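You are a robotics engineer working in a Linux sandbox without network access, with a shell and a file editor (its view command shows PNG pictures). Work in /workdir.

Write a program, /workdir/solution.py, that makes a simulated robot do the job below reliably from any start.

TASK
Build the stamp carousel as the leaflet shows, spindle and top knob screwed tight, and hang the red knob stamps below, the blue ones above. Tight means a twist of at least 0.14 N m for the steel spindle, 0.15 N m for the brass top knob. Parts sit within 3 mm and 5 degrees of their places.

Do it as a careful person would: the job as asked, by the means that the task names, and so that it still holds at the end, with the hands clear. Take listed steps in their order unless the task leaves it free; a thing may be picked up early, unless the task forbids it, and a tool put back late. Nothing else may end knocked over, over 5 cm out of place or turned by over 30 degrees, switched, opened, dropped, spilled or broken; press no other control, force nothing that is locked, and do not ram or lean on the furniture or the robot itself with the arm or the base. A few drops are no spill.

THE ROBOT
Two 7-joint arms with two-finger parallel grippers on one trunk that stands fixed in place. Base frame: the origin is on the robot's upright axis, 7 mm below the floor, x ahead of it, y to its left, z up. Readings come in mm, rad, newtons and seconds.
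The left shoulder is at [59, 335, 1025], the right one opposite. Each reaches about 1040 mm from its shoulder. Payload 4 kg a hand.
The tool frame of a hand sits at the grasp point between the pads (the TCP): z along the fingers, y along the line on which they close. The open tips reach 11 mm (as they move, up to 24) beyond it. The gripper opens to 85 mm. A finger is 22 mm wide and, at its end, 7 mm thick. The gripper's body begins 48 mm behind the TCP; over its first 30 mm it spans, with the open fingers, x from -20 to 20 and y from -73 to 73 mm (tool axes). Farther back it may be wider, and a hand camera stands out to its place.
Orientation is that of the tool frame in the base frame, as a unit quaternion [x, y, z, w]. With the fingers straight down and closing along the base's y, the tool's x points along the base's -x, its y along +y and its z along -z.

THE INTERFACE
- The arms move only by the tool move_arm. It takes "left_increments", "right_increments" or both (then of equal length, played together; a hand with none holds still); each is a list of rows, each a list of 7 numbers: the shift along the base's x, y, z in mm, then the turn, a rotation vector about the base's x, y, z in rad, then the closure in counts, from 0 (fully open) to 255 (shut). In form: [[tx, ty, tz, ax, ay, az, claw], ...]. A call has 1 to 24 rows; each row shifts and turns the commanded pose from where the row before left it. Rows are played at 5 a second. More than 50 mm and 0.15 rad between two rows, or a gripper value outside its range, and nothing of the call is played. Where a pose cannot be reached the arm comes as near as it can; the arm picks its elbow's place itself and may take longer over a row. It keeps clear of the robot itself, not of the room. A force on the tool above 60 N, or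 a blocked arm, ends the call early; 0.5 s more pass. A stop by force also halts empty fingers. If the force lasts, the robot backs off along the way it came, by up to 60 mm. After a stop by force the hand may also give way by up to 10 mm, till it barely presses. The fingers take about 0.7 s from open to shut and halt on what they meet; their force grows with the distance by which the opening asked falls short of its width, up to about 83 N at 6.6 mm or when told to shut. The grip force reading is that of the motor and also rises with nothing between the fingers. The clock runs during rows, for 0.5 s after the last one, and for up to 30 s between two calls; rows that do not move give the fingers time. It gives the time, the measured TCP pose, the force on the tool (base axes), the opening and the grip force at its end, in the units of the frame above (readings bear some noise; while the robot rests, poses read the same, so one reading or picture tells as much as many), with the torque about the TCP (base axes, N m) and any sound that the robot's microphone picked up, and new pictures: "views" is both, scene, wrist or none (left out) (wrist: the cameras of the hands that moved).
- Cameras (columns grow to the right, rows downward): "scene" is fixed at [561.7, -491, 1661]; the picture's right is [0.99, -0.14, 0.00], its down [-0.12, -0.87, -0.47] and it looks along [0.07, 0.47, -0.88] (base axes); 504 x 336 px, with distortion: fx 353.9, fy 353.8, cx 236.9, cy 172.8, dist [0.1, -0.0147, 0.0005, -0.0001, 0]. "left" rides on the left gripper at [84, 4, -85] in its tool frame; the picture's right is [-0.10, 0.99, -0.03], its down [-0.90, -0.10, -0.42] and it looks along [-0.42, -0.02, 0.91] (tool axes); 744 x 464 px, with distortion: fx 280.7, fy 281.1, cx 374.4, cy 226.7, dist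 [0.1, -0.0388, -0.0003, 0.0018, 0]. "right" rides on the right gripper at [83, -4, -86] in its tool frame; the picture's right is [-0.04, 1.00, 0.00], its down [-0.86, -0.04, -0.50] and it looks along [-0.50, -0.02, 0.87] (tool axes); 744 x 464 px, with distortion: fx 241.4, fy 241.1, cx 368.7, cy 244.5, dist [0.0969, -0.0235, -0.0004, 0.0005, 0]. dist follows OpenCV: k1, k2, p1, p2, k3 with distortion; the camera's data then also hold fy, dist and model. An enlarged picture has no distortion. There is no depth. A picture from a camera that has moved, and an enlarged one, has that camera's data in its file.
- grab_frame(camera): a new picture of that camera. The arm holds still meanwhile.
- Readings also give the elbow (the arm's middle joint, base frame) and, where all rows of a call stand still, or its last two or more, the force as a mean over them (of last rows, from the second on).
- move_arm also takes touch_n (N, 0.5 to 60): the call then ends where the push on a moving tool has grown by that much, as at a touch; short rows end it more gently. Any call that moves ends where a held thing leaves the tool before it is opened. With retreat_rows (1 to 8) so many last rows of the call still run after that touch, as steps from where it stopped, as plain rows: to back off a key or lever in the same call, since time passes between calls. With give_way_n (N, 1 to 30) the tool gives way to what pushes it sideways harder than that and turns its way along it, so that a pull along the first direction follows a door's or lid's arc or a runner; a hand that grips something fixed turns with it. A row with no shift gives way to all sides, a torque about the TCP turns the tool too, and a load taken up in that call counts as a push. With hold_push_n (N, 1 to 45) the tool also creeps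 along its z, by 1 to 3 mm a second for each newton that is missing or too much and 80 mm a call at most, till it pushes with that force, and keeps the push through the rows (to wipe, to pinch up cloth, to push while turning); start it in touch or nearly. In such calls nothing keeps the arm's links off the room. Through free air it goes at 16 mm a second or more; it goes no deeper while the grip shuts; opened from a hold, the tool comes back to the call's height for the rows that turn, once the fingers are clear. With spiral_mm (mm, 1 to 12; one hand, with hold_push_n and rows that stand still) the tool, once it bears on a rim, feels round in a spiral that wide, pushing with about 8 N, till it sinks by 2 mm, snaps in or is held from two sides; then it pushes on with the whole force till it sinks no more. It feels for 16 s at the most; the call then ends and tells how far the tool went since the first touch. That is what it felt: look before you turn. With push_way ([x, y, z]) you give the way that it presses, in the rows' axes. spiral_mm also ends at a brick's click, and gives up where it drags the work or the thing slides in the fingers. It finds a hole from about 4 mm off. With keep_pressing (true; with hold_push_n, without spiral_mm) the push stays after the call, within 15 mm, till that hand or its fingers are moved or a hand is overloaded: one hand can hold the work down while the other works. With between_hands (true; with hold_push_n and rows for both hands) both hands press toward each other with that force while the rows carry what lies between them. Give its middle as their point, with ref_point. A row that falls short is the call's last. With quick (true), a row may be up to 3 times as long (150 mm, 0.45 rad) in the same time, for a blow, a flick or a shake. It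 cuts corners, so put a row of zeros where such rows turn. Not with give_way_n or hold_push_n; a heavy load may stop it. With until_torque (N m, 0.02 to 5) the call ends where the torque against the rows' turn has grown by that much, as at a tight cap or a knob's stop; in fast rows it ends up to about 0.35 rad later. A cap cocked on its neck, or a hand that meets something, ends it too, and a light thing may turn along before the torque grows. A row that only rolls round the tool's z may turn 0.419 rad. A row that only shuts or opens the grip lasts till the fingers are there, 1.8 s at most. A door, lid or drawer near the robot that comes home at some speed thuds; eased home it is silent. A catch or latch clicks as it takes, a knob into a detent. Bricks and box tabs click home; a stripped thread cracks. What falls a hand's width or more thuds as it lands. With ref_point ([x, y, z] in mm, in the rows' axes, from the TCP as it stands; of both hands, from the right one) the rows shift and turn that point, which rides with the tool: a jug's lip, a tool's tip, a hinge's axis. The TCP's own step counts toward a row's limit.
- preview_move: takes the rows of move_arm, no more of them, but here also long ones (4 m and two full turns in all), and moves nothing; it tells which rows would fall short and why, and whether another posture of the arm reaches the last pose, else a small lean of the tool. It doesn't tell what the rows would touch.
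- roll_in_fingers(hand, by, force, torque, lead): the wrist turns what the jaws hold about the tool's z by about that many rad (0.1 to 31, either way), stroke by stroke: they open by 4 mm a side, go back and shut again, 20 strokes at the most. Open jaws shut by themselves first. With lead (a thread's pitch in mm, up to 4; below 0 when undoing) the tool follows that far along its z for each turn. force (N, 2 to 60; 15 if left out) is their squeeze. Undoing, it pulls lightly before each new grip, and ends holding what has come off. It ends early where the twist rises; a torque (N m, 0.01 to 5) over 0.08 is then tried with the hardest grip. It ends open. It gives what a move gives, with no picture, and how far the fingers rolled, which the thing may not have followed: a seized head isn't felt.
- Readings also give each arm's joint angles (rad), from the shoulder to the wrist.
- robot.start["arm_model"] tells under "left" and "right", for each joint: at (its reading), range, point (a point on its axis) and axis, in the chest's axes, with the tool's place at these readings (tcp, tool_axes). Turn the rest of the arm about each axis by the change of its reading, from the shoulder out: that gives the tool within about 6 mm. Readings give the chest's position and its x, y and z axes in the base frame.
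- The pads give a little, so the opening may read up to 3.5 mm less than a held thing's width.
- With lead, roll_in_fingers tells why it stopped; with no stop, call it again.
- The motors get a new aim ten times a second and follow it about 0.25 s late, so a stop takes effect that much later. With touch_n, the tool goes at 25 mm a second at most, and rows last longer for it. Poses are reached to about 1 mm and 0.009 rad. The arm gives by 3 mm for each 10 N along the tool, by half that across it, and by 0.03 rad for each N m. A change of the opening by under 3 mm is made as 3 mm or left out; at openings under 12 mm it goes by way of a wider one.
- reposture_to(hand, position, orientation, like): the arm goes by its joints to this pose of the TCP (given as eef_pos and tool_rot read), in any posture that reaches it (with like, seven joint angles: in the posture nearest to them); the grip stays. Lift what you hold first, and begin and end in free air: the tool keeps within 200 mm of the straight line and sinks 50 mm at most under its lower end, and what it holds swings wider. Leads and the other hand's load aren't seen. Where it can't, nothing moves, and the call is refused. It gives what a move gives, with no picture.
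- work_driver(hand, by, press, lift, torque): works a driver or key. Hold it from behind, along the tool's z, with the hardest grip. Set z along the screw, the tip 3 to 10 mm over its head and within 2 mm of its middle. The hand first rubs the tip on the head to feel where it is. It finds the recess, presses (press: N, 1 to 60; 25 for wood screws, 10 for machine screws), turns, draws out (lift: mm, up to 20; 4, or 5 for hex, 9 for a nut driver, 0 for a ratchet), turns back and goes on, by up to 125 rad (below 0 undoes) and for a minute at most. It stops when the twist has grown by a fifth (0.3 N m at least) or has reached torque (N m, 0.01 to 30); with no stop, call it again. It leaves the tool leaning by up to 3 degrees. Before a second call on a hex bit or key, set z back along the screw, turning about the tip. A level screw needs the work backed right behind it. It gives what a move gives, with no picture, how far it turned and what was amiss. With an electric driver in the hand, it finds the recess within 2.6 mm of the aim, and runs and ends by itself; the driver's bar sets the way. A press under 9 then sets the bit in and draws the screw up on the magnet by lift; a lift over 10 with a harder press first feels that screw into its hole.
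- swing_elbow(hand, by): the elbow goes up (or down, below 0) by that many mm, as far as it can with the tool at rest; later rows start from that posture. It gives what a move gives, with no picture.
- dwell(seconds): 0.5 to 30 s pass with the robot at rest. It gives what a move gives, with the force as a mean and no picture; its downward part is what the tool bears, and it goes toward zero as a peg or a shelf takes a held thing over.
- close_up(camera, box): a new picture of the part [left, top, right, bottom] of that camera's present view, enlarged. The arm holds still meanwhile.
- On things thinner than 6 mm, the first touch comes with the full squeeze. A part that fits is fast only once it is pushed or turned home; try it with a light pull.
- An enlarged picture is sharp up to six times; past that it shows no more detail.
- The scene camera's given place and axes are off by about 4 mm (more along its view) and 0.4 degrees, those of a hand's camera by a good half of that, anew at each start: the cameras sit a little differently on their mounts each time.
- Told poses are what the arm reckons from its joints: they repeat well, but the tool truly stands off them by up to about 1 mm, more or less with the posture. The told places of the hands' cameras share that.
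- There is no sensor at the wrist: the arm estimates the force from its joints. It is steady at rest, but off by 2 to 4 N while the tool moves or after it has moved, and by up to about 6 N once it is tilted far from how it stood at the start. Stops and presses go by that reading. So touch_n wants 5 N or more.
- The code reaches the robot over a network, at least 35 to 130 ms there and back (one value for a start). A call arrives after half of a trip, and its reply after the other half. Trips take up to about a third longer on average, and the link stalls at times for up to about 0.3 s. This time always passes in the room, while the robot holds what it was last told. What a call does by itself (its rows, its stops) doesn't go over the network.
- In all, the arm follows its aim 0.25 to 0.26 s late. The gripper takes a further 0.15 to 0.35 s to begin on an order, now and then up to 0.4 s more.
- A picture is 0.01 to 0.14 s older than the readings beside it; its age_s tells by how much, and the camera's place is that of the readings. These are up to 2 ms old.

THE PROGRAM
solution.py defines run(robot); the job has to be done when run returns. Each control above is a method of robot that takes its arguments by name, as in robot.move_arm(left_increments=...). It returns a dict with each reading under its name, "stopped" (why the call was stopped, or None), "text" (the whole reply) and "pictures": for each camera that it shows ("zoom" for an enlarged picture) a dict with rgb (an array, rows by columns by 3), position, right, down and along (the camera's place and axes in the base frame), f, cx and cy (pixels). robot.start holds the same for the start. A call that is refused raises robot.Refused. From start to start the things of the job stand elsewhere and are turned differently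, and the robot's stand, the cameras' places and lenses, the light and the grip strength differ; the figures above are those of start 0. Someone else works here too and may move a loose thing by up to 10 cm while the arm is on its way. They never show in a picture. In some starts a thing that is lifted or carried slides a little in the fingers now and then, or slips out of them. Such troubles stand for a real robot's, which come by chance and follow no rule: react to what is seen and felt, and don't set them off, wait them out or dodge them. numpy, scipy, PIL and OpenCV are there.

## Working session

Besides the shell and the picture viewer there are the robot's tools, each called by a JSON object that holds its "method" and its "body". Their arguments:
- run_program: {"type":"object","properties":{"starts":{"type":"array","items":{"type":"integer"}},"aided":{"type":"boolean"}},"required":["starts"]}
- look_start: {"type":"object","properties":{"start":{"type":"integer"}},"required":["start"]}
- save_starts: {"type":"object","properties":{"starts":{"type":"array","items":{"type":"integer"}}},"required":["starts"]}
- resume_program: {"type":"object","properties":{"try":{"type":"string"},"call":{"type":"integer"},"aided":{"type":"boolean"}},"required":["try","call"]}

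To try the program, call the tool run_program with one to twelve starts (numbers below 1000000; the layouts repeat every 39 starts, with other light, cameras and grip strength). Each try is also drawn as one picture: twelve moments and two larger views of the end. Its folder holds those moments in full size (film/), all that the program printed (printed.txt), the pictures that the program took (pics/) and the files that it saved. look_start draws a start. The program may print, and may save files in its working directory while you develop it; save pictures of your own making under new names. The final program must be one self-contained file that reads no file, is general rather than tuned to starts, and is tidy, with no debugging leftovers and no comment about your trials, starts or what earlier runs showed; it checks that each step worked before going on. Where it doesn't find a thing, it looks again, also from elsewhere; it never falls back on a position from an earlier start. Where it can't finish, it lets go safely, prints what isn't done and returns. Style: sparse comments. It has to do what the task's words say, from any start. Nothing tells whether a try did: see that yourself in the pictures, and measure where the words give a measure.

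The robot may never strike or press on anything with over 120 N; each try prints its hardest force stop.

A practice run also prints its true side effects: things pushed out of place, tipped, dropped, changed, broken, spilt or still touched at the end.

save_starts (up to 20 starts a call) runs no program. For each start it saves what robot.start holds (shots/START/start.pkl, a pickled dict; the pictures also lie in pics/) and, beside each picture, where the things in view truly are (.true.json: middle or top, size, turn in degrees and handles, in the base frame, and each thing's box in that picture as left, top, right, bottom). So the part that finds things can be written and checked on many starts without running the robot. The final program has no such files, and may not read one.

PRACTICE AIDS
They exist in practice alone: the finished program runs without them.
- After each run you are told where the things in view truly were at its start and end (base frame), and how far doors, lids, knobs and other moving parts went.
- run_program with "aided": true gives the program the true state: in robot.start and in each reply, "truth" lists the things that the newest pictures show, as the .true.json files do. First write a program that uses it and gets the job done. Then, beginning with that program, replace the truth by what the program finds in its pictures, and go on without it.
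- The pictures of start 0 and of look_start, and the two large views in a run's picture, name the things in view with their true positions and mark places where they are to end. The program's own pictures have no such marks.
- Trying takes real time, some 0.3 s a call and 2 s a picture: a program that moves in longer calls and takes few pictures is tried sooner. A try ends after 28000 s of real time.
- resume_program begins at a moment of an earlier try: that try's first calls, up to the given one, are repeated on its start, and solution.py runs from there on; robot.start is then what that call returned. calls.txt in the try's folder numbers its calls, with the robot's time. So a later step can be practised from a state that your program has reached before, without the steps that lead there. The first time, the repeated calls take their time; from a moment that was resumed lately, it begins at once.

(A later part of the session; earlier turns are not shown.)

```bash
cd /workdir && wc -l dev/src/* && cat dev/mk.sh && cat dev/ed.py && cat dev/src/10_head.py dev/src/15_shapes.py
```

```text
  118 dev/src/10_head.py
  233 dev/src/15_shapes.py
   95 dev/src/20_view.py
  161 dev/src/30_fit.py
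  169 dev/src/40_bench.py
  219 dev/src/50_arm.py
  104 dev/src/60_plan.py
  714 dev/src/70_job.py
 1813 total
#!/bin/bash
cd /workdir
if [ "$1" = final ]; then cat dev/src/*.py | grep -v '# DEV$' > solution.py; else cat dev/src/*.py dev/rec.py > solution.py; fi
python3 -m py_compile solution.py && wc -l solution.py
class Src:
    def __init__(s,n):
        import glob; s.f=glob.glob(f'/workdir/dev/src/{n}*')[0]; s.t=open(s.f).read()
    def sub(s,a,b):
        assert a in s.t,a
        s.t=s.t.replace(a,b); s.save()
    def between(s,a,b,new):
        i=s.t.index(a); j=s.t.index(b,i+1) if b else len(s.t); s.t=s.t[:i]+new+s.t[j:]; s.save()
    def save(s): open(s.f,'w').write(s.t)
"""Builds the stamp carousel in the leaflet's order and hangs the stamps on it.

Units: mm, rad, N. The parts are found by fitting their outlines to the hand cameras' pictures.
"""
import contextlib
import copy
import functools
import itertools
import re

import cv2
import numpy as np
from scipy.ndimage import gaussian_filter1d
from scipy.optimize import linear_sum_assignment
from scipy.spatial.transform import Rotation

X, Y, UP = np.eye(3)
DOWN = np.diag([-1.0, 1.0, -1.0])
MIRROR = np.array([1, -1, 1])
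DEG = np.pi / 180


class GiveUp(Exception):
    """The job cannot be finished."""


class Trouble(Exception):
    """A step did not work and may be tried again."""


class Slipped(Trouble):
    """The held part has left the fingers."""


class OutOfReach(Trouble):
    """The arm cannot go that way."""


# ---------------------------------------------------------------- geometry

def norm(v):
    return np.linalg.norm(v, axis=-1)


def unit(v):
    return v / np.maximum(norm(v), 1e-9)[..., None]


def dot(a, b):
    return (a * b).sum(-1)


def wrap(angle, period=2 * np.pi):
    return (angle + period / 2) % period - period / 2


def heading(angle):
    return np.stack([np.cos(angle), np.sin(angle), np.zeros_like(angle, float)], -1)


def bearing(v):
    return np.arctan2(v[..., 1], v[..., 0])


def turn(vector):
    return Rotation.from_rotvec(vector).as_matrix()


def turn_vector(matrix):
    return Rotation.from_matrix(matrix).as_rotvec()


def swing(a, b):
    """The shortest turn that takes the direction a to b."""
    across = np.cross(a, b)
    return unit(across + 1e-9 * X) * np.arctan2(norm(across), a @ b)


class Pose:
    def __init__(self, p, R=np.eye(3)):
        self.p, self.R = np.array(p, float), np.array(R, float)

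    def __matmul__(self, other):
        return Pose(self.p + self.R @ other.p, self.R @ other.R)

    @property
    def axis(self):
        return self.R[:, 2]

    @property
    def tilt(self):
        return np.arccos(np.clip(self.R[2, 2], -1, 1))

    @property
    def yaw(self):
        return bearing(self.R[:, 0])

    def inverse(self):
        return Pose(-self.p @ self.R, self.R.T)

    def to_world(self, points):
        return points @ self.R.T + self.p

    def to_local(self, points):
        return (points - self.p) @ self.R

    def shifted(self, by):
        return Pose(self.p + by, self.R)

    def turned(self, vector, about=None):
        about = self.p if about is None else about
        R = turn(vector)
        return Pose(about + R @ (self.p - about), R @ self.R)


def box(xs, ys, zs):
    return np.array(list(itertools.product(xs, ys, zs)), float)

# ---------------------------------------------------------------- shapes

def stations(length, spacing):
    count = max(int(length / spacing), 1)
    return (np.arange(count) + 0.5) / count


class Shape:
    """A turned part at nominal size: its profile of (radius, height) from the bottom up.

    creases: the corners of the profile that show even away from the silhouette.
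    grip: height of the band by which it is held, how far the finger tips reach below that, squeeze.
    """

    def __init__(self, name, profile, creases, grip=None, hue=None, slots=0, place=0.0):
        self.name, self.grip, self.hue, self.slots, self.place = name, grip, hue, slots, place
        self.profile = profile = np.array(profile, float)
        self.radius, self.height = profile.max(0)
        self.span = np.hypot(self.radius, self.height / 2)
        steps = np.diff(profile, axis=0)
        normals = unit(steps)[:, ::-1] * [1, -1]
        self.flanks = np.array([[*(start + t * step), *normal]
                                for start, step, normal in zip(profile, steps, normals)
                                if normal[0] > 0.3 and start[0] < 30
                                for t in stations(norm(step), 2.5)])
        self.cores = np.array([[min(a[0], b[0]) - 0.4, a[1] + 0.05, b[1] - 0.05]
                               for a, b in zip(profile, profile[1:])
                               if b[1] > a[1] and not (slots and a[0] > 30)])
        self.cloud = np.vstack([r * heading(2 * np.pi * stations(r + 4, 1)) + z * UP
                                for start, step in zip(profile, steps)
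                                for r, z in np.linspace(start + step, start, int(norm(step) / 7) + 1, endpoint=False)])
        edges = []
        for i, (r, z) in enumerate(profile[1:-1], 1):
            for out in heading(2 * np.pi * stations(np.clip(2 * np.pi * r, 30, 300), 2.5)):
                if not self.in_slot(r * out):
                    faces = [a * out + b * UP for a, b in normals[i - 1:i + 1]]
                    edges.append([r * out + z * UP, np.cross(UP, out), *faces, UP * (i in creases)])
        self.rings, self.edges = np.array(edges), np.array(edges + list(self.slot_edges()))

    def slot_side(self):
        end = self.place - 5.6
        return np.array([(end, 0), (end, 6), (self.radius - 5.6, 6), (self.radius - 0.6, 9.1)])

    def slot_edges(self):
        side = self.slot_side()
        for k, flip in itertools.product(range(self.slots), (1, -1)):
            angle = 2 * np.pi * k / self.slots
            axes = np.array([heading(angle), flip * heading(angle + np.pi / 2)])
            for a, step in zip(side, np.diff(side, axis=0)):
                wall = unit(step)[::-1] * [1, -1] @ axes
                for t in stations(norm(step), 1.8):
                    yield [(a + t * step) @ axes + PLATE * UP, unit(step) @ axes, wall, UP, UP]
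                    yield [(a + t * step) @ axes, unit(step) @ axes, wall, -UP, 0 * UP]

    def in_slot(self, points):
        if not self.slots:
            return False
        angle, r = wrap(bearing(points), 2 * np.pi / self.slots), norm(points[..., :2])
        return abs(r * np.sin(angle)) < np.interp(r * np.cos(angle), *self.slot_side()[1:].T, left=0)

    def outline(self, eye, rough):
        """Points and tangents of the lines that show from the eye; if rough, without slots and creases."""
        points, tangents, below, above, crease = np.moveaxis(self.rings if rough else self.edges, 1, 0)
        first, second = dot(below, eye - points) > 0, dot(above, eye - points) > 0
        shown = (first != second) | (first & (crease[:, 2] > rough))
        points, tangents = [points[shown]], [tangents[shown]]
        r, z, out, up = self.flanks.T
        cosine = (r - up / out * (eye[2] - z)) / max(norm(eye[:2]), 1e-6)
        grazed = abs(cosine) < 1
        r, z, out, up = self.flanks[grazed].T[:, :, None]
        for side in (1, -1):
            way = heading(bearing(eye) + side * np.arccos(cosine[grazed]))
            points.append(r * way + z * UP)
            tangents.append(out * UP - up * way)
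        return np.vstack(points), np.vstack(tangents)

    def hides(self, points, eye):
        ray = eye - points
        rise = np.where(abs(ray[:, 2:]) < 1e-6, 1e-6, ray[:, 2:])
        r, low, high = self.cores.T
        enter, leave = np.sort([(low - points[:, 2:]) / rise, (high - points[:, 2:]) / rise], 0).clip(0, 1)
        nearest = -dot(points[:, :2], ray[:, :2]) / (dot(ray[:, :2], ray[:, :2]) + 1e-9)
        t = np.clip(nearest[:, None], enter, leave)
        passing = np.hypot(points[:, :1] + t * ray[:, :1], points[:, 1:2] + t * ray[:, 1:2])
        hidden = ((leave > enter) & (passing < r)).any(1)
        if self.slots:
            t = (PLATE - 0.1 - points[:, 2:]) / rise
            crossing = points + t * ray
            hidden |= (t[:, 0] > 0) & (norm(crossing[:, :2]) < self.radius - 0.3) & ~self.in_slot(crossing)
        return hidden


def tube(name, length, hue):
    return Shape(name, [(5.3, 0), (7.4, 0), (7.95, 0.5), (7.95, length - 0.5), (7.4, length), (5.3, length - 0.4),
                        (5.3, length - 4)], {}, (length - 7, 7, 3.5), hue)


def wheel(name, radius, slots, place):
    return Shape(name, [(5.3, 0), (radius, 0), (radius, PLATE), (12.9, PLATE), (12.9, 24), (5.3, 24), (5.3, 20)],
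                 {2, 3, 4}, (18, 7, 5.0), PALE, slots, place)


def stamp(name, radius, hue):
    return Shape(name, [(0, 0), (radius - 2, 0), (radius - 1.6, 4.5), (radius, 5.1), (radius, 22.4),
                        (radius - 1.3, 23.3), (8.8, 23.3), (4.9, 29.7), (4.9, HEAD), (11.4, HEAD + 0.6),
                        (11.7, 57.3), (9.3, 61), (4, 63), (0, 63)], {6}, (53, 3, 3.5), hue)


RED, GREEN, BLUE, GOLD, BLACK, PALE = range(8, 14)
PLATE, HEAD = 5.0, 46.0
FOOT = Shape("foot", [(0, 0), (65.4, 0), (66, 2.5), (66, 10), (64, 12.4), (16, 24), (3, 24), (3, 35), (2, 36),
                      (0, 36)], {})
SPINDLE = Shape("spindle", [(0, 0), (12.9, 0), (12.9, 18), (5, 18), (5, 179.3), (2.9, 181), (2.9, 190), (2, 191),
                            (0, 191)], {2}, (162, 14, 3.5))
BRASS_TUBE, BLACK_TUBE = tube("brass tube", 52, GOLD), tube("black tube", 62, BLACK)
LARGE_WHEEL, SMALL_WHEEL = wheel("large wheel", 78, 5, 62), wheel("small wheel", 56, 4, 41)
RED_STAMP, BLUE_STAMP = stamp("red stamp", 19, RED), stamp("blue stamp", 14, BLUE)
KNOB = Shape("knob", [(0, 0), (8.3, 0), (8.8, 11.5), (13.9, 14.3), (13.9, 24.3), (12.4, 26), (0, 26)], {},
             (19, 8, 3.5), GOLD)


class Part:
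    def __init__(self, shape, pose, scale):
        self.shape, self.pose, self.scale = shape, pose, scale
        self.quality, self.evidence, self.inspected = 0.0, 0, False

    def at(self, height):
        return self.pose.p + self.scale * height * self.pose.axis

    @property
    def middle(self):
        return self.at(self.shape.height / 2)

    @property
    def top(self):
        return self.at(self.shape.height)

    @property
    def width(self):
        """Across the band by which it is held."""
        height = self.shape.grip[0]
        return 2 * self.scale * max(r + 0.4 for r, low, high in self.shape.cores if low < height < high)

    def doubt(self):
        self.quality, self.inspected = 0.0, False

    def placed(self, pose):
        return Part(self.shape, pose, self.scale)

    def skin(self):
        return self.pose.to_world(self.scale * self.shape.cloud)

    def hides(self, points, eye):
        return self.shape.hides(self.pose.to_local(points) / self.scale, self.pose.to_local(eye) / self.scale)

    def outline(self, eye, rough=False):
        """Points of the outline seen from the eye, and the directions across it."""
        local = self.pose.to_local(eye) / self.scale
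        points, tangents = self.shape.outline(local, rough)
        across = np.cross(unit(points - local), tangents)
        keep = (norm(across) > 0.15) & ~self.shape.hides(points, local)
        return self.pose.to_world(self.scale * points[keep]), unit(across[keep]) @ self.pose.R.T

    def seen(self, view, others):
        points, across = self.outline(view.pose.p)
        keep = view.shows(points)
        way = unit(self.middle - view.pose.p)
        for other in others:
            aside = (isinstance(other, Part)
                     and norm(np.cross(other.middle - self.middle, way)) > self.shape.span + other.shape.span)
            if other is not self and other is not view.hand and not aside:
                keep &= ~other.hides(points, view.pose.p)
        return points[keep], across[keep]


def finger_tip(gap):
    return np.sqrt(57.15 ** 2 - (gap / 2 - 4.9) ** 2) - 32.6


class Hand:
    """A gripper as boxes that fill its half with y over 0, from the pad back."""

    def __init__(self, pose, gap, camera):
        h, tip = gap / 2, finger_tip(gap)
        x, y, z = camera.p - 11 * camera.axis
        boxes = [(-11, 11, h, h + 7.5, tip - 37.5, tip), (-8, 8, h, h + 14.5, tip - 39, tip - 6.5),
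                 (-14, 14, h + 1, h + 22, tip - 60, tip - 37)]
        links = [(19.5, (h + 8, tip - 44.5), (13, -77)), (14, (h + 26, tip - 51), (56 + h / 6, -64 - h / 2))]
        for half, a, b in links:
            for ends in itertools.pairwise(np.linspace(a, b, 4)):
                boxes.append((-half, half, *np.ravel([np.min(ends, 0) - 6, np.max(ends, 0) + 6], "F")))
        boxes += [(-20, 20, 0, 30, -97, -50), (-20, 20, 0, 62, -97, -62), (-38, 38, 0, 38, -160, -97),
                  (-47, 47, 0, 47, -340, -160), (-53, -30, 0, 16, -120, -83), (37, 75, 0, 12, -125, -112),
                  (x - 15, x + 15, 0, abs(y) + 13, z - 15, z + 15), (35, 75, 0, 46, -165, -135)]
        self.pose, self.boxes = pose, np.array(boxes, float).reshape(-1, 3, 2)
        corners = np.vstack([box(*sides) for sides in self.boxes])
        self.corners = np.stack([corners, corners * MIRROR], 1).reshape(-1, 16, 3)

    def hides(self, points, eye, count=None):
        low, high = np.moveaxis(self.boxes[:count] + [-0.8, 0.8], -1, 0)
        points, eye, hidden = self.pose.to_local(points), self.pose.to_local(eye), False
        for side in (1, MIRROR):
            ray = ((points - eye) * side + 1e-9)[..., None, :]
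            a, b = (low - eye * side) / ray, (high - eye * side) / ray
            enter, leave = np.minimum(a, b).max(-1), np.maximum(a, b).min(-1)
            hidden = hidden | ((enter < leave) & (enter < 1) & (enter > 0)).any(-1)
        return hidden

    def distance(self, points, fingers):
        """From the nearest of some points in the tool frame; the fingers may come closer than the rest."""
        points = points[(abs(points[:, :2] - [20, 0]) < 115).all(1) & (points[:, 2] < 65)]
        points[:, 1] = abs(points[:, 1])
        outside = np.maximum(self.boxes[..., 0] - points[:, None], points[:, None] - self.boxes[..., 1])
        nearest = norm(np.maximum(outside, 0)).min(0, initial=40.0)
        return min(fingers * nearest[:2].min(), nearest[2:].min())


class Pads:
    """The straight edges of a hand's open pads, by which its camera is placed."""

    def __init__(self, view):
        self.pose, self.gap = view.tool, view.gap

    def seen(self, view, others):
        h, tip = self.gap / 2, finger_tip(self.gap)
        lines = [((-11, h, tip - 7), (-11, h, tip - 33)), ((-5, h, tip), (4, h, tip)),
                 ((11, h + 7.5, tip - 7), (11, h + 7.5, tip - 30))]
        points = np.vstack([np.linspace(a, b, 16) * [1, side, 1] for a, b in lines for side in (1, -1)])
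        tangents = np.repeat([UP, X, UP], 32, 0) @ self.pose.R.T
        points = self.pose.to_world(points)
        return points, unit(np.cross(points - view.pose.p, tangents))
```

```bash
cd /workdir && cat dev/src/70_job.py | head -420
```

```text
# ---------------------------------------------------------------- the job

SEAT = {SPINDLE: 24, BRASS_TUBE: 42, LARGE_WHEEL: 94, BLACK_TUBE: 118, SMALL_WHEEL: 180, KNOB: 205}
TWIST = {SPINDLE: (0.155, 0.18), KNOB: (0.17, 0.24)}  # enough, asked for
SLANTS = {SPINDLE: [0], KNOB: [0], BRASS_TUBE: [0.4, 0.46], LARGE_WHEEL: [0.4, 0.46]}
STAMPS = {LARGE_WHEEL: RED_STAMP, SMALL_WHEEL: BLUE_STAMP}
ATTEMPTS, DETOUR, SHORT = 8, 8.0, 2.0
ANY_SLANT = [0, 0.2, -0.2, 0.4, -0.4, 0.6, -0.6]
LEANS = np.array([-0.5, -0.25, 0, 0.25, 0.5, 0.65, 0.8, 0.95])
SURVEY = [(500, 110, 1.57, 0), (580, 80, 3.14, 0.3), (400, 90, 3.14, 0.22), (580, 320, 3.14, 0.3),
          (490, 330, 4.6, 0)]


class Job:
    def __init__(self, robot):
        self.link = Link(robot)
        self.arms = [Arm(self.link, side) for side in ("left", "right")]
        self.bench = Bench()
        self.built, self.hung, self.short, self.tight = {}, {}, {}, set()
        self.failures, self.whims, self.dice = 0, {}, np.random.default_rng(0)

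    def whim(self, *choice):
        """A random cost of a choice, so that each new attempt at a step differs from the last."""
        return self.failures * self.whims.setdefault((self.failures, *choice), self.dice.random())

    def other(self, arm):
        return self.arms[arm is self.arms[0]]

    @property
    def core(self):
        return [self.bench.foot, *self.built.values()]

    @property
    def wheels(self):
        return [part for part in self.core if part.shape.slots]

    @property
    def carousel(self):
        return [*self.core, *self.hung.values()]

    def loose(self, shape=None):
        taken = self.carousel + [arm.held for arm in self.arms]
        return [part for part in self.bench.parts if shape in (None, part.shape) and part not in taken]

    def from_axis(self, points):
        return norm((points - self.bench.foot.pose.p)[..., :2]) / self.bench.scale

    def blockers(self, shape, way):
        """The loose parts that a part of this shape would brush on its way."""
        course = np.linspace(way[0].p, way[-1].p, 8)

        def blocks(part):
            tall = part.skin()[part.skin()[:, 2] > course[:, 2].min() - 3]
            return (norm((tall[:, None] - course)[..., :2]) < shape.radius * part.scale + 5).any()
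        return list(filter(blocks, self.loose()))

    # ------------------------------------------------------------ moving

    def travel(self, arm, goal):
        for stretch, afresh in ((710, False), (660, False), (690, True)):
            if afresh:
                self.start_afresh(arm)
            path = Planner(self, arm, arm.held).route(goal, stretch)
            if arm.can_follow(path):
                return arm.follow(path + [goal] * 2)
        raise OutOfReach("the way is out of reach")

    def start_afresh(self, arm):
        """Lifts a hand over everything and takes its arm to an easy posture."""
        height = self.bench.mat.p[2] + 355
        with contextlib.suppress(OutOfReach):
            arm.go(arm.eased(arm.aim.shifted(max(0.0, height - arm.aim.p[2]) * UP), 330, 690))
        if arm.pose.p[2] > height - 60:
            arm.reposture(tool_pose([460, arm.sign * 400, height], np.pi))

    def park(self, arm):
        """Takes a hand aside, to where its camera watches the carousel."""
        foot = self.bench.foot
        if arm.perch is None:
            x, y, z = foot.pose.p
            position = np.array([np.clip(x - 50, 430, 520), arm.sign * max(arm.sign * y + 370, 370), z + 300])
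            arm.perch = arm.viewpoint(position, foot.pose.p + box([-60, 60], [-60, 60], [20, 150, 280]))
        if norm(arm.aim.p - arm.perch.p) > 1:
            self.travel(arm, arm.perch)
            arm.unwind()

    def call_in(self, arm):
        self.park(self.other(arm))
        return arm

    # ------------------------------------------------------------ looking

    def overview(self, offset=0.0):
        """Pictures of the whole table from both hands, and of their open pads."""
        views, pad_views = [], []
        for arm in self.arms:
            if self.bench.parts:
                self.park(arm)
            else:
                aside = tool_pose([460, arm.sign * 420, 1060], np.pi)
                try:
                    arm.shift(max(0.0, 1050 - arm.aim.p[2]) * UP)
                    arm.sweep_to(aside)
                except OutOfReach:
                    arm.reposture(aside)
                arm.unwind()
        for arm in self.arms:
            aside = arm.aim
            for x, y, yaw, lean in SURVEY:
                arm.claw = arm.counts(NARROW if lean else WIDE)
                arm.sweep_to(tool_pose([x - abs(offset) / 2, arm.sign * (y + offset), 1040], arm.sign * yaw, -lean * Y))
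                views.append(arm.look())
                if not lean and not self.bench.parts:
                    pad_views.append(arm.look(arm.pose.to_world(box([-16, 16], [-58, 58], [-20, 18]))))
            arm.claw = arm.counts(NARROW)
            arm.sweep_to(aside)
            arm.unwind()
        return views, pad_views

    def survey(self):
        bench = self.bench
        bench.parts = []
        views, pad_views = self.overview(20.0 * self.failures)
        for arm in self.arms:
            arm.mount = np.zeros(6)
            fit([(Pads(view), view) for view in pad_views if view.arm is arm],
                {arm: spread([1.8, 1.8, 4], 0, arm.bracket.R)}, (4, 2, 1, 0.8), jump=arm)
        for view in views:
            view.remount()
        bench.find_mat(views)
        bench.find_foot(views)
        bench.take_stock(views, [RED_STAMP, LARGE_WHEEL, SMALL_WHEEL])
        bench.calibrate(views, pad_views)
        bench.take_stock(views)
        bench.take_stock(views, upright=False)
        bench.calibrate(views, pad_views)
        bench.foot.pose = Pose(bench.foot.pose.p)
        NOTE("survey", bench.scale, bench.mat.p, bench.foot.pose.p, [a.mount[:3] for a in self.arms], [k.name for k in KIT if bench.missing(k)])  # DEV

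    def look_again(self):
        """Checks all parts from new places and searches for those that are not where they were."""
        bench = self.bench
        views, _ = self.overview(self.dice.uniform(-20, 60))
        shifts = square(108, 3)
        shift = shifts[sum(likeness(part, views, shifts) for part in [bench.foot, *self.wheels]).argmax()]
        if norm(shift) > 4:
            self.shift_carousel(shift)
            for arm in self.arms:
                arm.perch = None
        for part in self.loose():
            if rating(settle(part, views, spread(2, 0.03), bench.parts), views) < LIKELY + 0.05:
                bench.parts.remove(part)
        if self.wheels:
            self.review()
        bench.take_stock(views)
        bench.take_stock(views, upright=False)
        NOTE("again", shift, [k.name for k in KIT if bench.missing(k)])  # DEV

    def review(self):
        """Takes both hands clear and checks every slot."""
        for arm in self.arms:
            self.park(arm)
        self.check_slots(self.arms[0], self.wheels)

    def look_around(self, spot, half):
        """Pictures of a place from three sides."""
        arm = self.call_in(self.arms[int(spot[1] < 0)])
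        region = spot + box([-half, half], [-half, half], [-25, 25])
        arm.claw = arm.counts(NARROW)
        views = []
        for aside in ([-70, -110], [-10, 0], [-70, 110]):
            x, y = spot[:2] + aside
            position = np.array([np.clip(x, 330, 620), y, self.bench.mat.p[2] + 280])
            self.travel(arm, arm.viewpoint(position, region))
            views.append(arm.look(region))
        return views

    def inspect(self, part):
        """Makes sure how a part lies that does not plainly stand upright."""
        bench = self.bench
        views = self.look_around(part.middle, part.shape.span + 15)
        bench.parts.remove(part)
        rated, found = bench.identify(part, views, thorough=True)
        NOTE("inspect", part.shape.name, rated, found.middle, found.pose.tilt / DEG); SNAP("inspect", views, [found])  # DEV
        if rated < LIKELY:
            raise Trouble(f"the {part.shape.name} is not where it was")
        found.inspected = True
        bench.parts.append(found)

    def find_moved(self, part):
        """Searches round the place from which a part has gone."""
        bench = self.bench
        views = self.look_around(part.middle, 140)
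        bench.parts.remove(part)
        spots = part.middle + square(100, 50)
        if not bench.search(part.shape, views, 1, spots, [0 * UP]):
            bench.search(part.shape, views, 1, spots, fallen(part.shape))

    def stock(self, shape):
        """The loose parts of a shape, each well enough known to be picked up."""
        for _ in range(2):
            if not self.loose(shape):
                self.look_again()
        if not self.loose(shape):
            raise GiveUp(f"no {shape.name} was found")
        for part in self.loose(shape):
            afloat = abs(part.pose.p[2] - self.bench.ground(part.pose.p))
            if not part.inspected and (part.pose.tilt > 4 * DEG or afloat > 3 or part.quality < 0.55):
                self.inspect(part)
        return self.loose(shape)

    def shift_carousel(self, by):
        for part in self.carousel:
            part.pose = part.pose.shifted(by)

    def set_wheel(self, wheel, pose):
        """Gives a wheel a pose and takes its stamps along; returns them all."""
        wheel.pose = pose
        places = [place for place in self.hung if place[0] is wheel]
        for place in places:
            self.hung[place].pose = hanging(*place, self.short.get(place, 0.0))
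        return [wheel, *(self.hung[place] for place in places)]

    def watch(self, arm, points):
        """Pictures from both hands, placed by the carousel that they show, and what may hide things in them."""
        points = np.vstack([points, *(part.skin() for part in self.carousel)])
        points = (points[:, None] + box([-6, 6], [-6, 6], [-6, 6])).reshape(-1, 3)
        views = [hand.look(points) for hand in (arm, self.other(arm))]
        others = self.bench.parts + [views[0].hand]
        for view in views:
            fit([(part, view) for part in self.core], {view: spread([1.5, 1.5, 0.8], 0, view.tool.R.T)}, (3, 1.5),
                others, jump=view)
        slack = {view: spread(0.6, 0.0005) for view in views}
        for wheel in self.wheels:
            backing = [(sum(support(part, views, others) for part in self.set_wheel(wheel, pose)), pose)
                       for pose in turns(wheel)]
            self.set_wheel(wheel, best_first(backing)[0][1])
            slack[wheel] = spread(0.2, [0.005, 0.005, 0.015])
        fit(list(itertools.product(self.core, views)), slack, (2, 1.2, 0.8), others)
        NOTE("  watch", views[0].tool.R @ views[0].error[:3], views[1].error[:3], [round(p.quality, 2) for p in self.core], [w.pose.yaw / DEG for w in self.wheels])  # DEV
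        if max(part.quality for part in self.core) < 0.42:
            SNAP("lost", views, self.carousel, others)  # DEV
            raise Trouble("the carousel is not where it was")
        drift = views[0].tool.R @ views[0].error[:3]
        self.shift_carousel(-drift)
        for view in views:
            view.error[:3] -= drift @ view.tool.R
            view.remount()
        return views, others

    def sight(self, arm, in_the_open=True):
        """Measures how the held part and the carousel stand to each other."""
        part = arm.held
        part.pose = arm.pose @ arm.hold
        views, others = self.watch(arm, part.skin())
        tool = views[0].tool
        expected = part.pose = tool @ arm.hold
        band, rest = part.at(part.shape.grip[0]), [other for other in others if other is not part]
        wobble = 0.035 if part.shape in STAMPS.values() else 0.015

        def reading(pose, doubt):
            slack = spread([doubt, 0.5, 1.5 * doubt], [wobble, 0.03 * doubt, wobble], tool.R, part.middle - band)
            found = settle(part.placed(pose), views, slack, rest, 2 + doubt)
            return found.quality * (found.evidence > 25), found.pose
        best = reading(expected, 1)
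        if best[0] < 0.65 and in_the_open:
            swung = [expected.turned(angle * tool.R[:, 1], band).shifted(-sunk * UP)
                     for angle in np.arange(-8, 9) * 2.5 / max(part.shape.span, 35) for sunk in (0, 3, 6)]
            swung.sort(key=lambda pose: -support(part.placed(pose), views, rest))
            rival = best_first([reading(expected, 3)] + [reading(pose, 2) for pose in swung[:2]])[0]
            best = rival if rival[0] > max(best[0] + 0.04, 0.54) else best
        part.quality, part.pose = best
        NOTE("  sight", part.quality, (tool.inverse() @ part.pose).p - arm.hold.p, part.pose.tilt / DEG); SNAP("sight", views, self.carousel + [part], others)  # DEV
        if part.quality < 0.4:
            self.feel_grip(arm)
            raise Trouble(f"the {part.shape.name} is not seen well in the hand")
        arm.hold = tool.inverse() @ part.pose

    def feel_grip(self, arm):
        part = arm.held
        arm.grip(part.width - part.shape.grip[2] - 3.5)
        if arm.width < part.width - part.shape.grip[2] - 2:
            raise Slipped(f"the {part.shape.name} is no longer in the hand")
        arm.grip(part.width - part.shape.grip[2])

    # ------------------------------------------------------------ handling

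    def reach_round(self, arm, part, slant):
        """Brings the open fingers round a part, after a last look at it."""
        self.call_in(arm)
        arm.claw = arm.counts(opening(part))
        _, poses = Planner(self, arm, part, opening(part)).grasp(slant)
        if not poses:
            raise Trouble(f"there is no room to grasp the {part.shape.name}")
        grasp = poses[-1]
        back = part.pose.axis if part.pose.tilt < 0.6 and part not in self.hung.values() else -grasp.axis
        self.travel(arm, grasp.shifted((part.shape.height - part.shape.grip[0] + 36) * back))
        before = part.at(part.shape.grip[0])
        view = arm.look(part.middle + (part.skin() - part.middle) * 1.3)
        found = settle(part.placed(part.pose), [view], spread([2, 2, 0.4], [0.01, 0.01, 0.03]),
                       [other for other in self.bench.parts if other is not part])
        moved = found.at(part.shape.grip[0]) - before
        NOTE("pick", part.shape.name, arm.side, slant, before, moved, found.quality); SNAP("pick", [view], [found])  # DEV
        if found.quality < 0.45 or norm(moved) > 5:
            if part in self.loose():
                self.find_moved(part)
            raise Trouble(f"the {part.shape.name} is not where it was")
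        part.pose, hover = found.pose, arm.aim
        if arm.go(grasp.shifted(moved), 5, touch_n=9):
            arm.go(hover, 15)
            part.doubt()
            raise Trouble(f"the fingers met something beside the {part.shape.name}")
        return hover

    def seize(self, arm, part, slant):
        hover = self.reach_round(arm, part, slant)
        arm.grip(part.width - part.shape.grip[2])
        if not -4 < arm.width - part.width < 2.5:
            self.let_go(arm, part, hover.p - arm.aim.p)
            part.doubt()
            raise Trouble(f"the fingers did not close on the {part.shape.name}")
        hold = arm.pose.inverse() @ part.pose
        arm.held, arm.hold = part, hold.shifted(-Y * arm.pose.to_local(part.at(part.shape.grip[0]))[1])

    def pick(self, arm, part, slant):
        self.seize(arm, part, slant)
        lifted = arm.aim.shifted(14 * UP)
        outward = unit((part.middle - self.bench.foot.pose.p) * [1, 1, 0])
        overhung = max(0.0, 90 - self.from_axis(part.skin()).min()) * (LARGE_WHEEL in self.built)
        arm.follow(line(arm.aim, lifted.shifted(overhung * outward), 5) + [lifted.shifted(overhung * outward + 16 * UP)])

    def let_go(self, arm, part, away):
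        if arm.held:
            part.pose = arm.pose @ arm.hold
        arm.held = arm.hold = None
        arm.grip(part.width + 10)
        arm.shift(away, 15)

    def put_down(self, arm, then=None):
        """Puts the held part on a bare spot of the mat, upright if the grip allows, in easy reach of the next arm."""
        bench, part = self.bench, arm.held
        planner = Planner(self, arm, part, opening(part))
        bench.parts.remove(part)
        room = np.minimum(bench.room(bench.bare), self.from_axis(bench.bare) - 115)
        bench.parts.append(part)

        def drawback(i):
            above = tool_pose(bench.bare[i] + 120 * UP, np.pi)
            return (4 * (then or arm).strain(above) + max(0, 90 - room[i]) / 20
                    + norm(bench.bare[i] - arm.aim.p) / 300)
        spots = bench.bare[sorted(np.flatnonzero(room > part.shape.radius + 15), key=drawback)[:24:3]]
        ways = [0 * UP] if arm.hold.tilt > np.pi - STEEPEST else fallen(part.shape)[:24:2]
        plans = [planner.placing(arm.hold, [bench.resting(part.shape, spot, way).pose]) for spot in spots for way in ways]
        _, poses = min(((cost + 0.02 * i, poses) for i, (cost, poses) in enumerate(plans)), key=lambda plan: plan[0],
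                       default=(NEVER, None))
        if not poses:
            raise Trouble(f"there is no room to put the {part.shape.name} down")
        goal = poses[0] @ arm.hold
        self.travel(arm, poses[0].shifted(25 * UP))
        part.pose = arm.pose @ arm.hold
        view = arm.look(part.middle + (part.skin() - part.middle) * 1.4)
        if settle(part, [view], spread([1.5, 0.3, 1.5], [0.01, 0.08, 0.01], view.tool.R), reach=4).quality > LIKELY:
            arm.hold = view.tool.inverse() @ part.pose
        NOTE("put down", part.shape.name, goal.p, part.quality); SNAP("down", [view], [part])  # DEV
        self.carry(arm, goal.shifted(8 * UP), 5, touch_n=8)
        self.lower(arm, 16)
        self.let_go(arm, part, -45 * arm.aim.axis)
        part.doubt()

    def carry(self, arm, goal, step=40.0, **options):
        """Takes the held part straight to a pose, without turning it about its own axis."""
        now = arm.pose @ arm.hold
        tilt = swing(now.axis, goal.axis)
        return arm.go(arm.aim.turned(tilt * (norm(tilt) > DEG / 2), now.p).shifted(goal.p - now.p), step, **options)

    def lower(self, arm, depth):
        """Lowers the held part until it rests on something, and eases off."""
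        if arm.shift(-depth * UP, 1.2, touch_n=6):
            arm.shift(0.3 * UP)
            return True
        return False

    def align(self, arm, goal, tolerance):
        """Brings the held part to the pose that goal() names on the carousel, by sight."""
        for leeway in np.linspace(0, 1, 6):
            self.sight(arm)
            part = arm.held
            error = max(norm((part.at(z) - goal().p)[:2]) for z in (0, min(part.shape.height, 50)))
            self.carry(arm, goal(), 10)
            if error < tolerance + leeway:
                return
        raise Trouble(f"the {arm.held.shape.name} could not be lined up")

    def fetch(self, shape, ways):
        """Picks up a part with the hand that can best take it along one of the ways; returns hand and way."""
        for arm in self.arms:
            if arm.held:
                planner = Planner(self, arm, arm.held, arm.held.width + 10)
                costs = [planner.placing(arm.hold, way)[0] + NEVER * len(self.blockers(shape, way)) for way in ways]
                if arm.held.shape is shape and min(costs) < 15:
                    return arm, int(np.argmin(costs))
                self.put_down(arm)
        for _ in range(6):
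            parts = self.stock(shape)
            blockers = [set(self.blockers(shape, way)) for way in ways]
            grips = list(itertools.product(self.arms, SLANTS.get(shape, ANY_SLANT)))
            taking = np.array([[Planner(self, arm, part, opening(part)).grasp(slant)[0] if part.pose.tilt < 0.6
                                else NEVER for arm, slant in grips] for part in parts])
            placing = np.array([[Planner(self, arm, parts[0], parts[0].width + 10).placing(
                grip_on(parts[0], slant).inverse(), way)[0] + 2 * abs(slant) for arm, slant in grips] for way in ways])
            direct = taking[:, None] + placing
            costs = np.minimum(direct.min(2), placing.min(1) + DETOUR)
            costs += DETOUR * np.array([[len(others - {part}) for others in blockers] for part in parts])
            i, j = min(zip(*linear_sum_assignment(costs)), key=lambda pair: costs[pair])
            NOTE("fetch", shape.name, taking[i].min(), placing[j].min(), costs[i, j])  # DEV
            if placing[j].min() >= NEVER:
                raise OutOfReach(f"the place of the {shape.name} is out of reach")
            if blockers[j] - {parts[i]}:
                self.move_over((blockers[j] - {parts[i]}).pop())
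            elif direct[i, j].min() > placing[j].min() + DETOUR:
```

```bash
cd /workdir && sed -n 421,720p dev/src/70_job.py
```

```text
                self.move_over(parts[i], grips[placing[j].argmin()][0])
            else:
                arm, slant = grips[direct[i, j].argmin()]
                self.pick(arm, parts[i], slant)
                return arm, j
        raise Trouble(f"no good grasp on the {shape.name} was found")

    def best_grip(self, part):
        """Cost, arm and slant of the best grasp of a part that is only to be moved; a tube may be taken by either end."""
        poses, grips = [part.pose], []
        if part.shape in (BRASS_TUBE, BLACK_TUBE) and part.pose.tilt > 0.6:
            poses.append(part.pose.turned(np.pi * part.pose.R[:, 0], part.middle))
        for part.pose, arm in itertools.product(poses, self.arms):
            planner, tilt = Planner(self, arm, part, opening(part)), part.pose.tilt
            for slant in ANY_SLANT if tilt < 0.6 else np.outer([1, -1], tilt - LEANS).ravel():
                cost = planner.grasp(slant)[0] + 2 * abs(slant - 0.1) + DETOUR * (abs(slant) > STEEPEST - 0.06)
                grips.append((cost, arm, slant, part.pose))
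        *grip, part.pose = min(grips, key=lambda grip: grip[0])
        return grip

    def move_over(self, part, then=None):
        """Stands up a fallen part, takes one out of the way or into better reach; or else one that hems it in."""
        for near in sorted(self.loose(), key=lambda other: norm(other.middle - part.middle))[:3]:
            cost, arm, slant = self.best_grip(near)
            NOTE("move over", near.shape.name, cost, slant)  # DEV
            if cost < NEVER and norm(near.middle - part.middle) < 140:
                self.pick(arm, near, slant)
                return self.put_down(arm, then)
        raise Trouble(f"there is no room to grasp the {part.shape.name}")

    def bring(self, arm, way, yaws=None):
        _, poses = Planner(self, arm, arm.held, arm.held.width + 10).placing(arm.hold, way, yaws)
        if not poses:
            raise OutOfReach(f"the {arm.held.shape.name} cannot be placed as it is held")
        self.travel(arm, poses[0])

    # ------------------------------------------------------------ the spindle and what goes on it

    def on_axis(self, height):
        return Pose(self.bench.foot.at(height))

    def wheel_yaws(self, shape):
        """The large wheel's slots face past the loose parts, and one slot of the small wheel is in line with one."""
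        if shape is SMALL_WHEEL:
            return self.built[LARGE_WHEEL].pose.yaw + np.arange(20) * np.pi / 10
        yaws = np.arange(60) * 6 * DEG
        wheels = [Part(shape, self.on_axis(SEAT[shape]).turned(yaw * UP), self.bench.scale) for yaw in yaws[:12]]
        blocked = np.tile([sum(len(self.blockers(RED_STAMP, way_in(wheel, slot))) for slot in range(5))
                           for wheel in wheels], 5)
        blocked = 3 * blocked + np.roll(blocked, 1) + np.roll(blocked, -1)
        return yaws[blocked <= blocked.min() + 3 * self.failures]

    def make_room(self):
        for part in self.loose():
            if part.shape is not LARGE_WHEEL and self.from_axis(part.middle) < max(97, 84 + part.shape.radius):
                self.move_over(part)

    def mount(self, shape):
        """Puts a part on the foot's stud or on the spindle."""
        tip = 36 if shape is SPINDLE else 215
        way = [self.on_axis(tip + 16), self.on_axis(SEAT[shape])]
        arm, _ = self.fetch(shape, [way])
        part = arm.held
        with contextlib.suppress(Slipped):  # it may have fallen into place
            self.bring(arm, way, self.wheel_yaws(shape) if shape.slots else None)
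            self.align(arm, lambda: self.on_axis(tip + 5), 0.7)
            self.thread(arm, way)
        self.let_go(arm, part, 35 * (UP if arm.aim.tilt > 2.9 else -arm.aim.axis) * (shape not in TWIST))
        self.confirm(arm, part, 7 if shape in TWIST else 0)

    def thread(self, arm, way):
        shape = arm.held.shape

        def above(pose):
            return (arm.pose @ arm.hold).p[2] - pose.p[2]
        touched = self.lower(arm, 24)
        past_tip = above(way[0]) < -20
        if above(way[1]) > (8 if touched else 6) and past_tip:
            touched = arm.shift((5 - above(way[1])) * UP, 5, touch_n=10)
        if not touched:
            self.lower(arm, above(way[1]) + 4)
        NOTE("  lowered", above(way[1]), arm.reading("ft_force"))  # DEV
        if above(way[1]) > 8:
            self.sight(arm)
            if above(way[1]) > 8:
                arm.shift(-above(way[0]) * UP, 8)
                raise Trouble(f"the {shape.name} did not go on")

    def confirm(self, arm, part, proud=0.0):
        """Checks that a part sits in its place on the spindle, or at most so far above it."""
        self.built.pop(part.shape, None)
        seat = self.on_axis(SEAT[part.shape]).turned(part.pose.yaw * UP)
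        part.pose = seat.shifted(0.8 * proud * UP)
        views, others = self.watch(arm, part.skin())
        part.pose.p[:2] = seat.p[:2] = self.bench.foot.pose.p[:2]
        if part.shape.slots:
            find_slots(part, views, others)
        settle(part, views, spread([0.4, 0.4, 2.5], [0.005, 0.005, 0.03]), others)
        NOTE("  confirm", part.shape.name, part.pose.p - seat.p, part.quality); SNAP("confirm", views, self.carousel + [part], others)  # DEV
        if part.quality < 0.38:
            self.bench.parts.remove(part)
            raise Slipped(f"the {part.shape.name} is not on the carousel")
        gap = part.pose.p[2] - self.on_axis(SEAT[part.shape]).p[2]
        part.pose = self.on_axis(SEAT[part.shape]).turned(part.pose.yaw * UP)
        self.built[part.shape] = part
        return gap < proud + 2.7

    def tighten(self, shape):
        part = self.built[shape]
        grasp = part.pose @ grip_on(part, 0)
        arm = min(self.arms, key=lambda arm: norm(arm.aim.p - grasp.p))
        if norm(arm.aim.p - grasp.p) > 15:
            arm = min(self.arms, key=lambda arm: Planner(self, arm, part, opening(part)).grasp(0)[0])
            self.reach_round(arm, part, 0)
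        arm.go(tool_pose(grasp.p + UP, yaw_and_lean(arm.aim)[0]), 5)
        enough, asked = TWIST[shape]
        tight = any(arm.roll(asked) >= enough for _ in range(4)) or arm.twist_pressing(enough)
        arm.grip(part.width + 12)
        arm.shift((part.shape.height - part.shape.grip[0] + 30) * UP, 15)
        seated = self.confirm(arm, part)
        # The knob's twist passes through the spindle, so it also tightens one on which the pads have slipped.
        if seated and tight:
            self.tight |= {shape, SPINDLE}
        elif not (seated and shape is SPINDLE and self.failures):
            raise Trouble(f"the {shape.name} is not screwed down tight")

    # ------------------------------------------------------------ the stamps

    def hang(self, wheel, slots):
        arm, choice = self.fetch(STAMPS[wheel.shape], [way_in(wheel, slot) for slot in slots])
        part, slot = arm.held, slots[choice]
        rim = wheel.shape.radius - wheel.shape.place
        self.bring(arm, way_in(wheel, slot))
        self.sight(arm)
        self.carry(arm, way_in(wheel, slot)[0], 10)
        self.carry(arm, hanging(wheel, slot, rim + 8, 5), 5, touch_n=8)
        self.align(arm, lambda: hanging(wheel, slot, rim + 7, 4.5), 1.5)
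        self.slide_in(arm, wheel, slot)

    def slide_in(self, arm, wheel, slot):
        part = arm.held
        try:
            self.carry(arm, hanging(wheel, slot, -0.3, 4.5), 2.5, touch_n=6)
            self.sight(arm, in_the_open=False)
            short = norm((part.at(HEAD) - hanging(wheel, slot).p)[:2])
            NOTE("  slid", slot, short, arm.reading("ft_force"))  # DEV
            if short > 5:
                raise Trouble(f"the {part.shape.name} did not slide into its slot")
            askew = wrap(wheel.pose.yaw - self.wheels[0].pose.yaw, np.pi / 10)
            if abs(askew) > 2 * DEG:  # the stamp's neck turns its wheel back into line with the lower one
                self.set_wheel(wheel, wheel.pose.turned(-askew * UP))
            arm.shift(part.placed(hanging(wheel, slot, -0.3, 0.3)).at(HEAD) - part.at(HEAD), 2, touch_n=7)
        except Slipped:
            pass  # it may hang all the same
        except Trouble:
            self.carry(arm, way_in(wheel, slot)[0], 5)
            raise
        self.let_go(arm, part, -35 * arm.aim.axis)
        self.hung[wheel, slot], self.short[wheel, slot] = part, 0.0
        self.check_slots(arm, [wheel])
        if (wheel, slot) not in self.hung:
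            raise Slipped(f"the {part.shape.name} does not hang in its slot")

    def check_slots(self, arm, wheels):
        """Finds which slots hold a stamp, and how far from the slot's end it hangs."""
        views, others = self.watch(arm, self.bench.foot.skin())
        for place in [(wheel, slot) for wheel in wheels for slot in range(wheel.shape.slots)]:
            known, home = self.hung.get(place), hanging(*place)
            rest = [other for other in others if other is not known]
            guesses = [Part(STAMPS[place[0].shape], hanging(*place, out), self.bench.scale) for out in range(0, 14, 2)]
            found = settle(max(guesses, key=lambda guess: support(guess, views, rest)), views,
                           spread([1.5, 1.2, 0.5], [0.01, 0.01, 0], home.R), rest)
            hue = max(likeness(found, [view], edges=0)[0] for view in views)
            if known or found.quality > 0.3: NOTE("    hung", place[1], home.to_local(found.middle), found.pose.tilt / DEG, found.quality, found.evidence, hue)  # DEV
            if found.evidence > 30 and found.quality > 0.5 and (known or hue > 0.4):
                if not known:
                    self.hung[place] = found
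                    self.bench.parts.append(found)
                self.hung[place].pose, self.short[place] = found.pose, home.to_local(found.at(HEAD))[0]
            elif known and found.evidence > 30 and found.quality < 0.4 and hue < 0.3:
                self.bench.parts.remove(self.hung.pop(place))
        SNAP("hung", views, self.carousel, others)  # DEV

    def push_home(self, wheel, slot):
        """Takes hold of a stamp that hangs short of its slot's end and slides it in."""
        part = self.hung[wheel, slot]
        _, arm, slant = self.best_grip(part)
        self.seize(arm, part, slant)
        del self.hung[wheel, slot]
        arm.shift(4 * UP, 2)
        self.slide_in(arm, wheel, slot)

    # ------------------------------------------------------------ the order of work

    def recover(self, trouble):
        """After a slip, and after every third failure, empties the hands and looks at everything anew."""
        slipped = isinstance(trouble, Slipped)
        if slipped or self.failures % 3 == 0:
            for arm in self.arms:
                if arm.held and slipped:
                    self.bench.parts.remove(arm.held)
                    self.let_go(arm, arm.held, -30 * arm.aim.axis)
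                elif arm.held:
                    self.put_down(arm)
            self.look_again()

    def persist(self, step, *arguments):
        trouble = None
        for self.failures in range(ATTEMPTS):
            try:
                if trouble and step != self.survey:
                    self.recover(trouble)
                return step(*arguments)
            except Trouble as new:
                print(f"Setback: {new}.")
                trouble = new
        raise trouble

    def next_stamp(self, wheel):
        """Hangs or moves one stamp; False if every slot of the wheel holds one at its end already."""
        empty = [slot for slot in range(wheel.shape.slots) if (wheel, slot) not in self.hung]
        short = [place for place in self.hung if place[0] is wheel and self.short[place] > SHORT]
        if short:
            self.push_home(*short[0])
        elif empty:
            self.hang(wheel, empty)
        return bool(short or empty)

    def fill(self, wheel):
        """True if there was anything to do."""
        for count in range(3 * wheel.shape.slots):
            if not self.persist(self.next_stamp, wheel):
                return count > 0
        raise Trouble(f"the {STAMPS[wheel.shape].name}s do not stay in their slots")

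    def build(self):
        self.persist(self.survey)
        for shape in SEAT:
            if shape is LARGE_WHEEL:
                self.persist(self.make_room)
            self.persist(self.mount, shape)
            if shape in TWIST:
                self.persist(self.tighten, shape)
            if shape is LARGE_WHEEL:
                self.fill(self.built[LARGE_WHEEL])
        self.fill(self.built[SMALL_WHEEL])
        for _ in range(3):
            self.persist(self.review)
            if not any([self.fill(wheel) for wheel in self.wheels]):
                break

    def stand_clear(self):
        for arm in sorted(self.arms, key=lambda arm: not arm.held):
            if arm.held and self.failures < ATTEMPTS / 2:
                self.put_down(arm)
            elif arm.held:
                arm.shift((self.bench.mat.p[2] - arm.aim.p[2]) * UP, 4, touch_n=8)
                self.let_go(arm, arm.held, -45 * arm.aim.axis)
            if self.bench.parts:
                self.park(arm)

    def undone(self):
        steps = [f"the {shape.name} is not on" for shape in SEAT if shape not in self.built]
        steps += [f"the {shape.name} is not tight" for shape in TWIST if shape in self.built.keys() - self.tight]
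        for wheel, shape in STAMPS.items():
            home = sum(part.shape is shape and self.short[place] <= SHORT for place, part in self.hung.items())
            if home < wheel.slots:
                steps.append(f"{wheel.slots - home} of the {shape.name}s are not in place")
        return steps


def way_in(wheel, slot):
    """A stamp's pose clear of the wheel's rim before a slot, and at that slot's end."""
    clear = wheel.shape.radius - wheel.shape.place + STAMPS[wheel.shape].radius + 9
    return [hanging(wheel, slot, clear, 5), hanging(wheel, slot)]


def hanging(wheel, slot, out=0.0, up=0.0):
    """The pose of a stamp in a wheel's slot, or so far out of it and above it."""
    angle = wheel.pose.yaw + 2 * np.pi * slot / wheel.shape.slots
    offset = (wheel.shape.place + out) * heading(angle) + (PLATE - HEAD + up) * UP
    return Pose(wheel.pose.p + wheel.scale * offset, turn(angle * UP))


def run(robot):
    job = Job(robot)
    for work in (job.build, functools.partial(job.persist, job.stand_clear)):
        try:
            work()
        except Exception as error:
            print(f"Stopped: {error}.")
            import traceback; NOTE(traceback.format_exc()[-900:])  # DEV
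    undone = job.undone()
    print(f"Not done: {'; '.join(undone)}." if undone else "The carousel is built and all stamps hang on it.")
```

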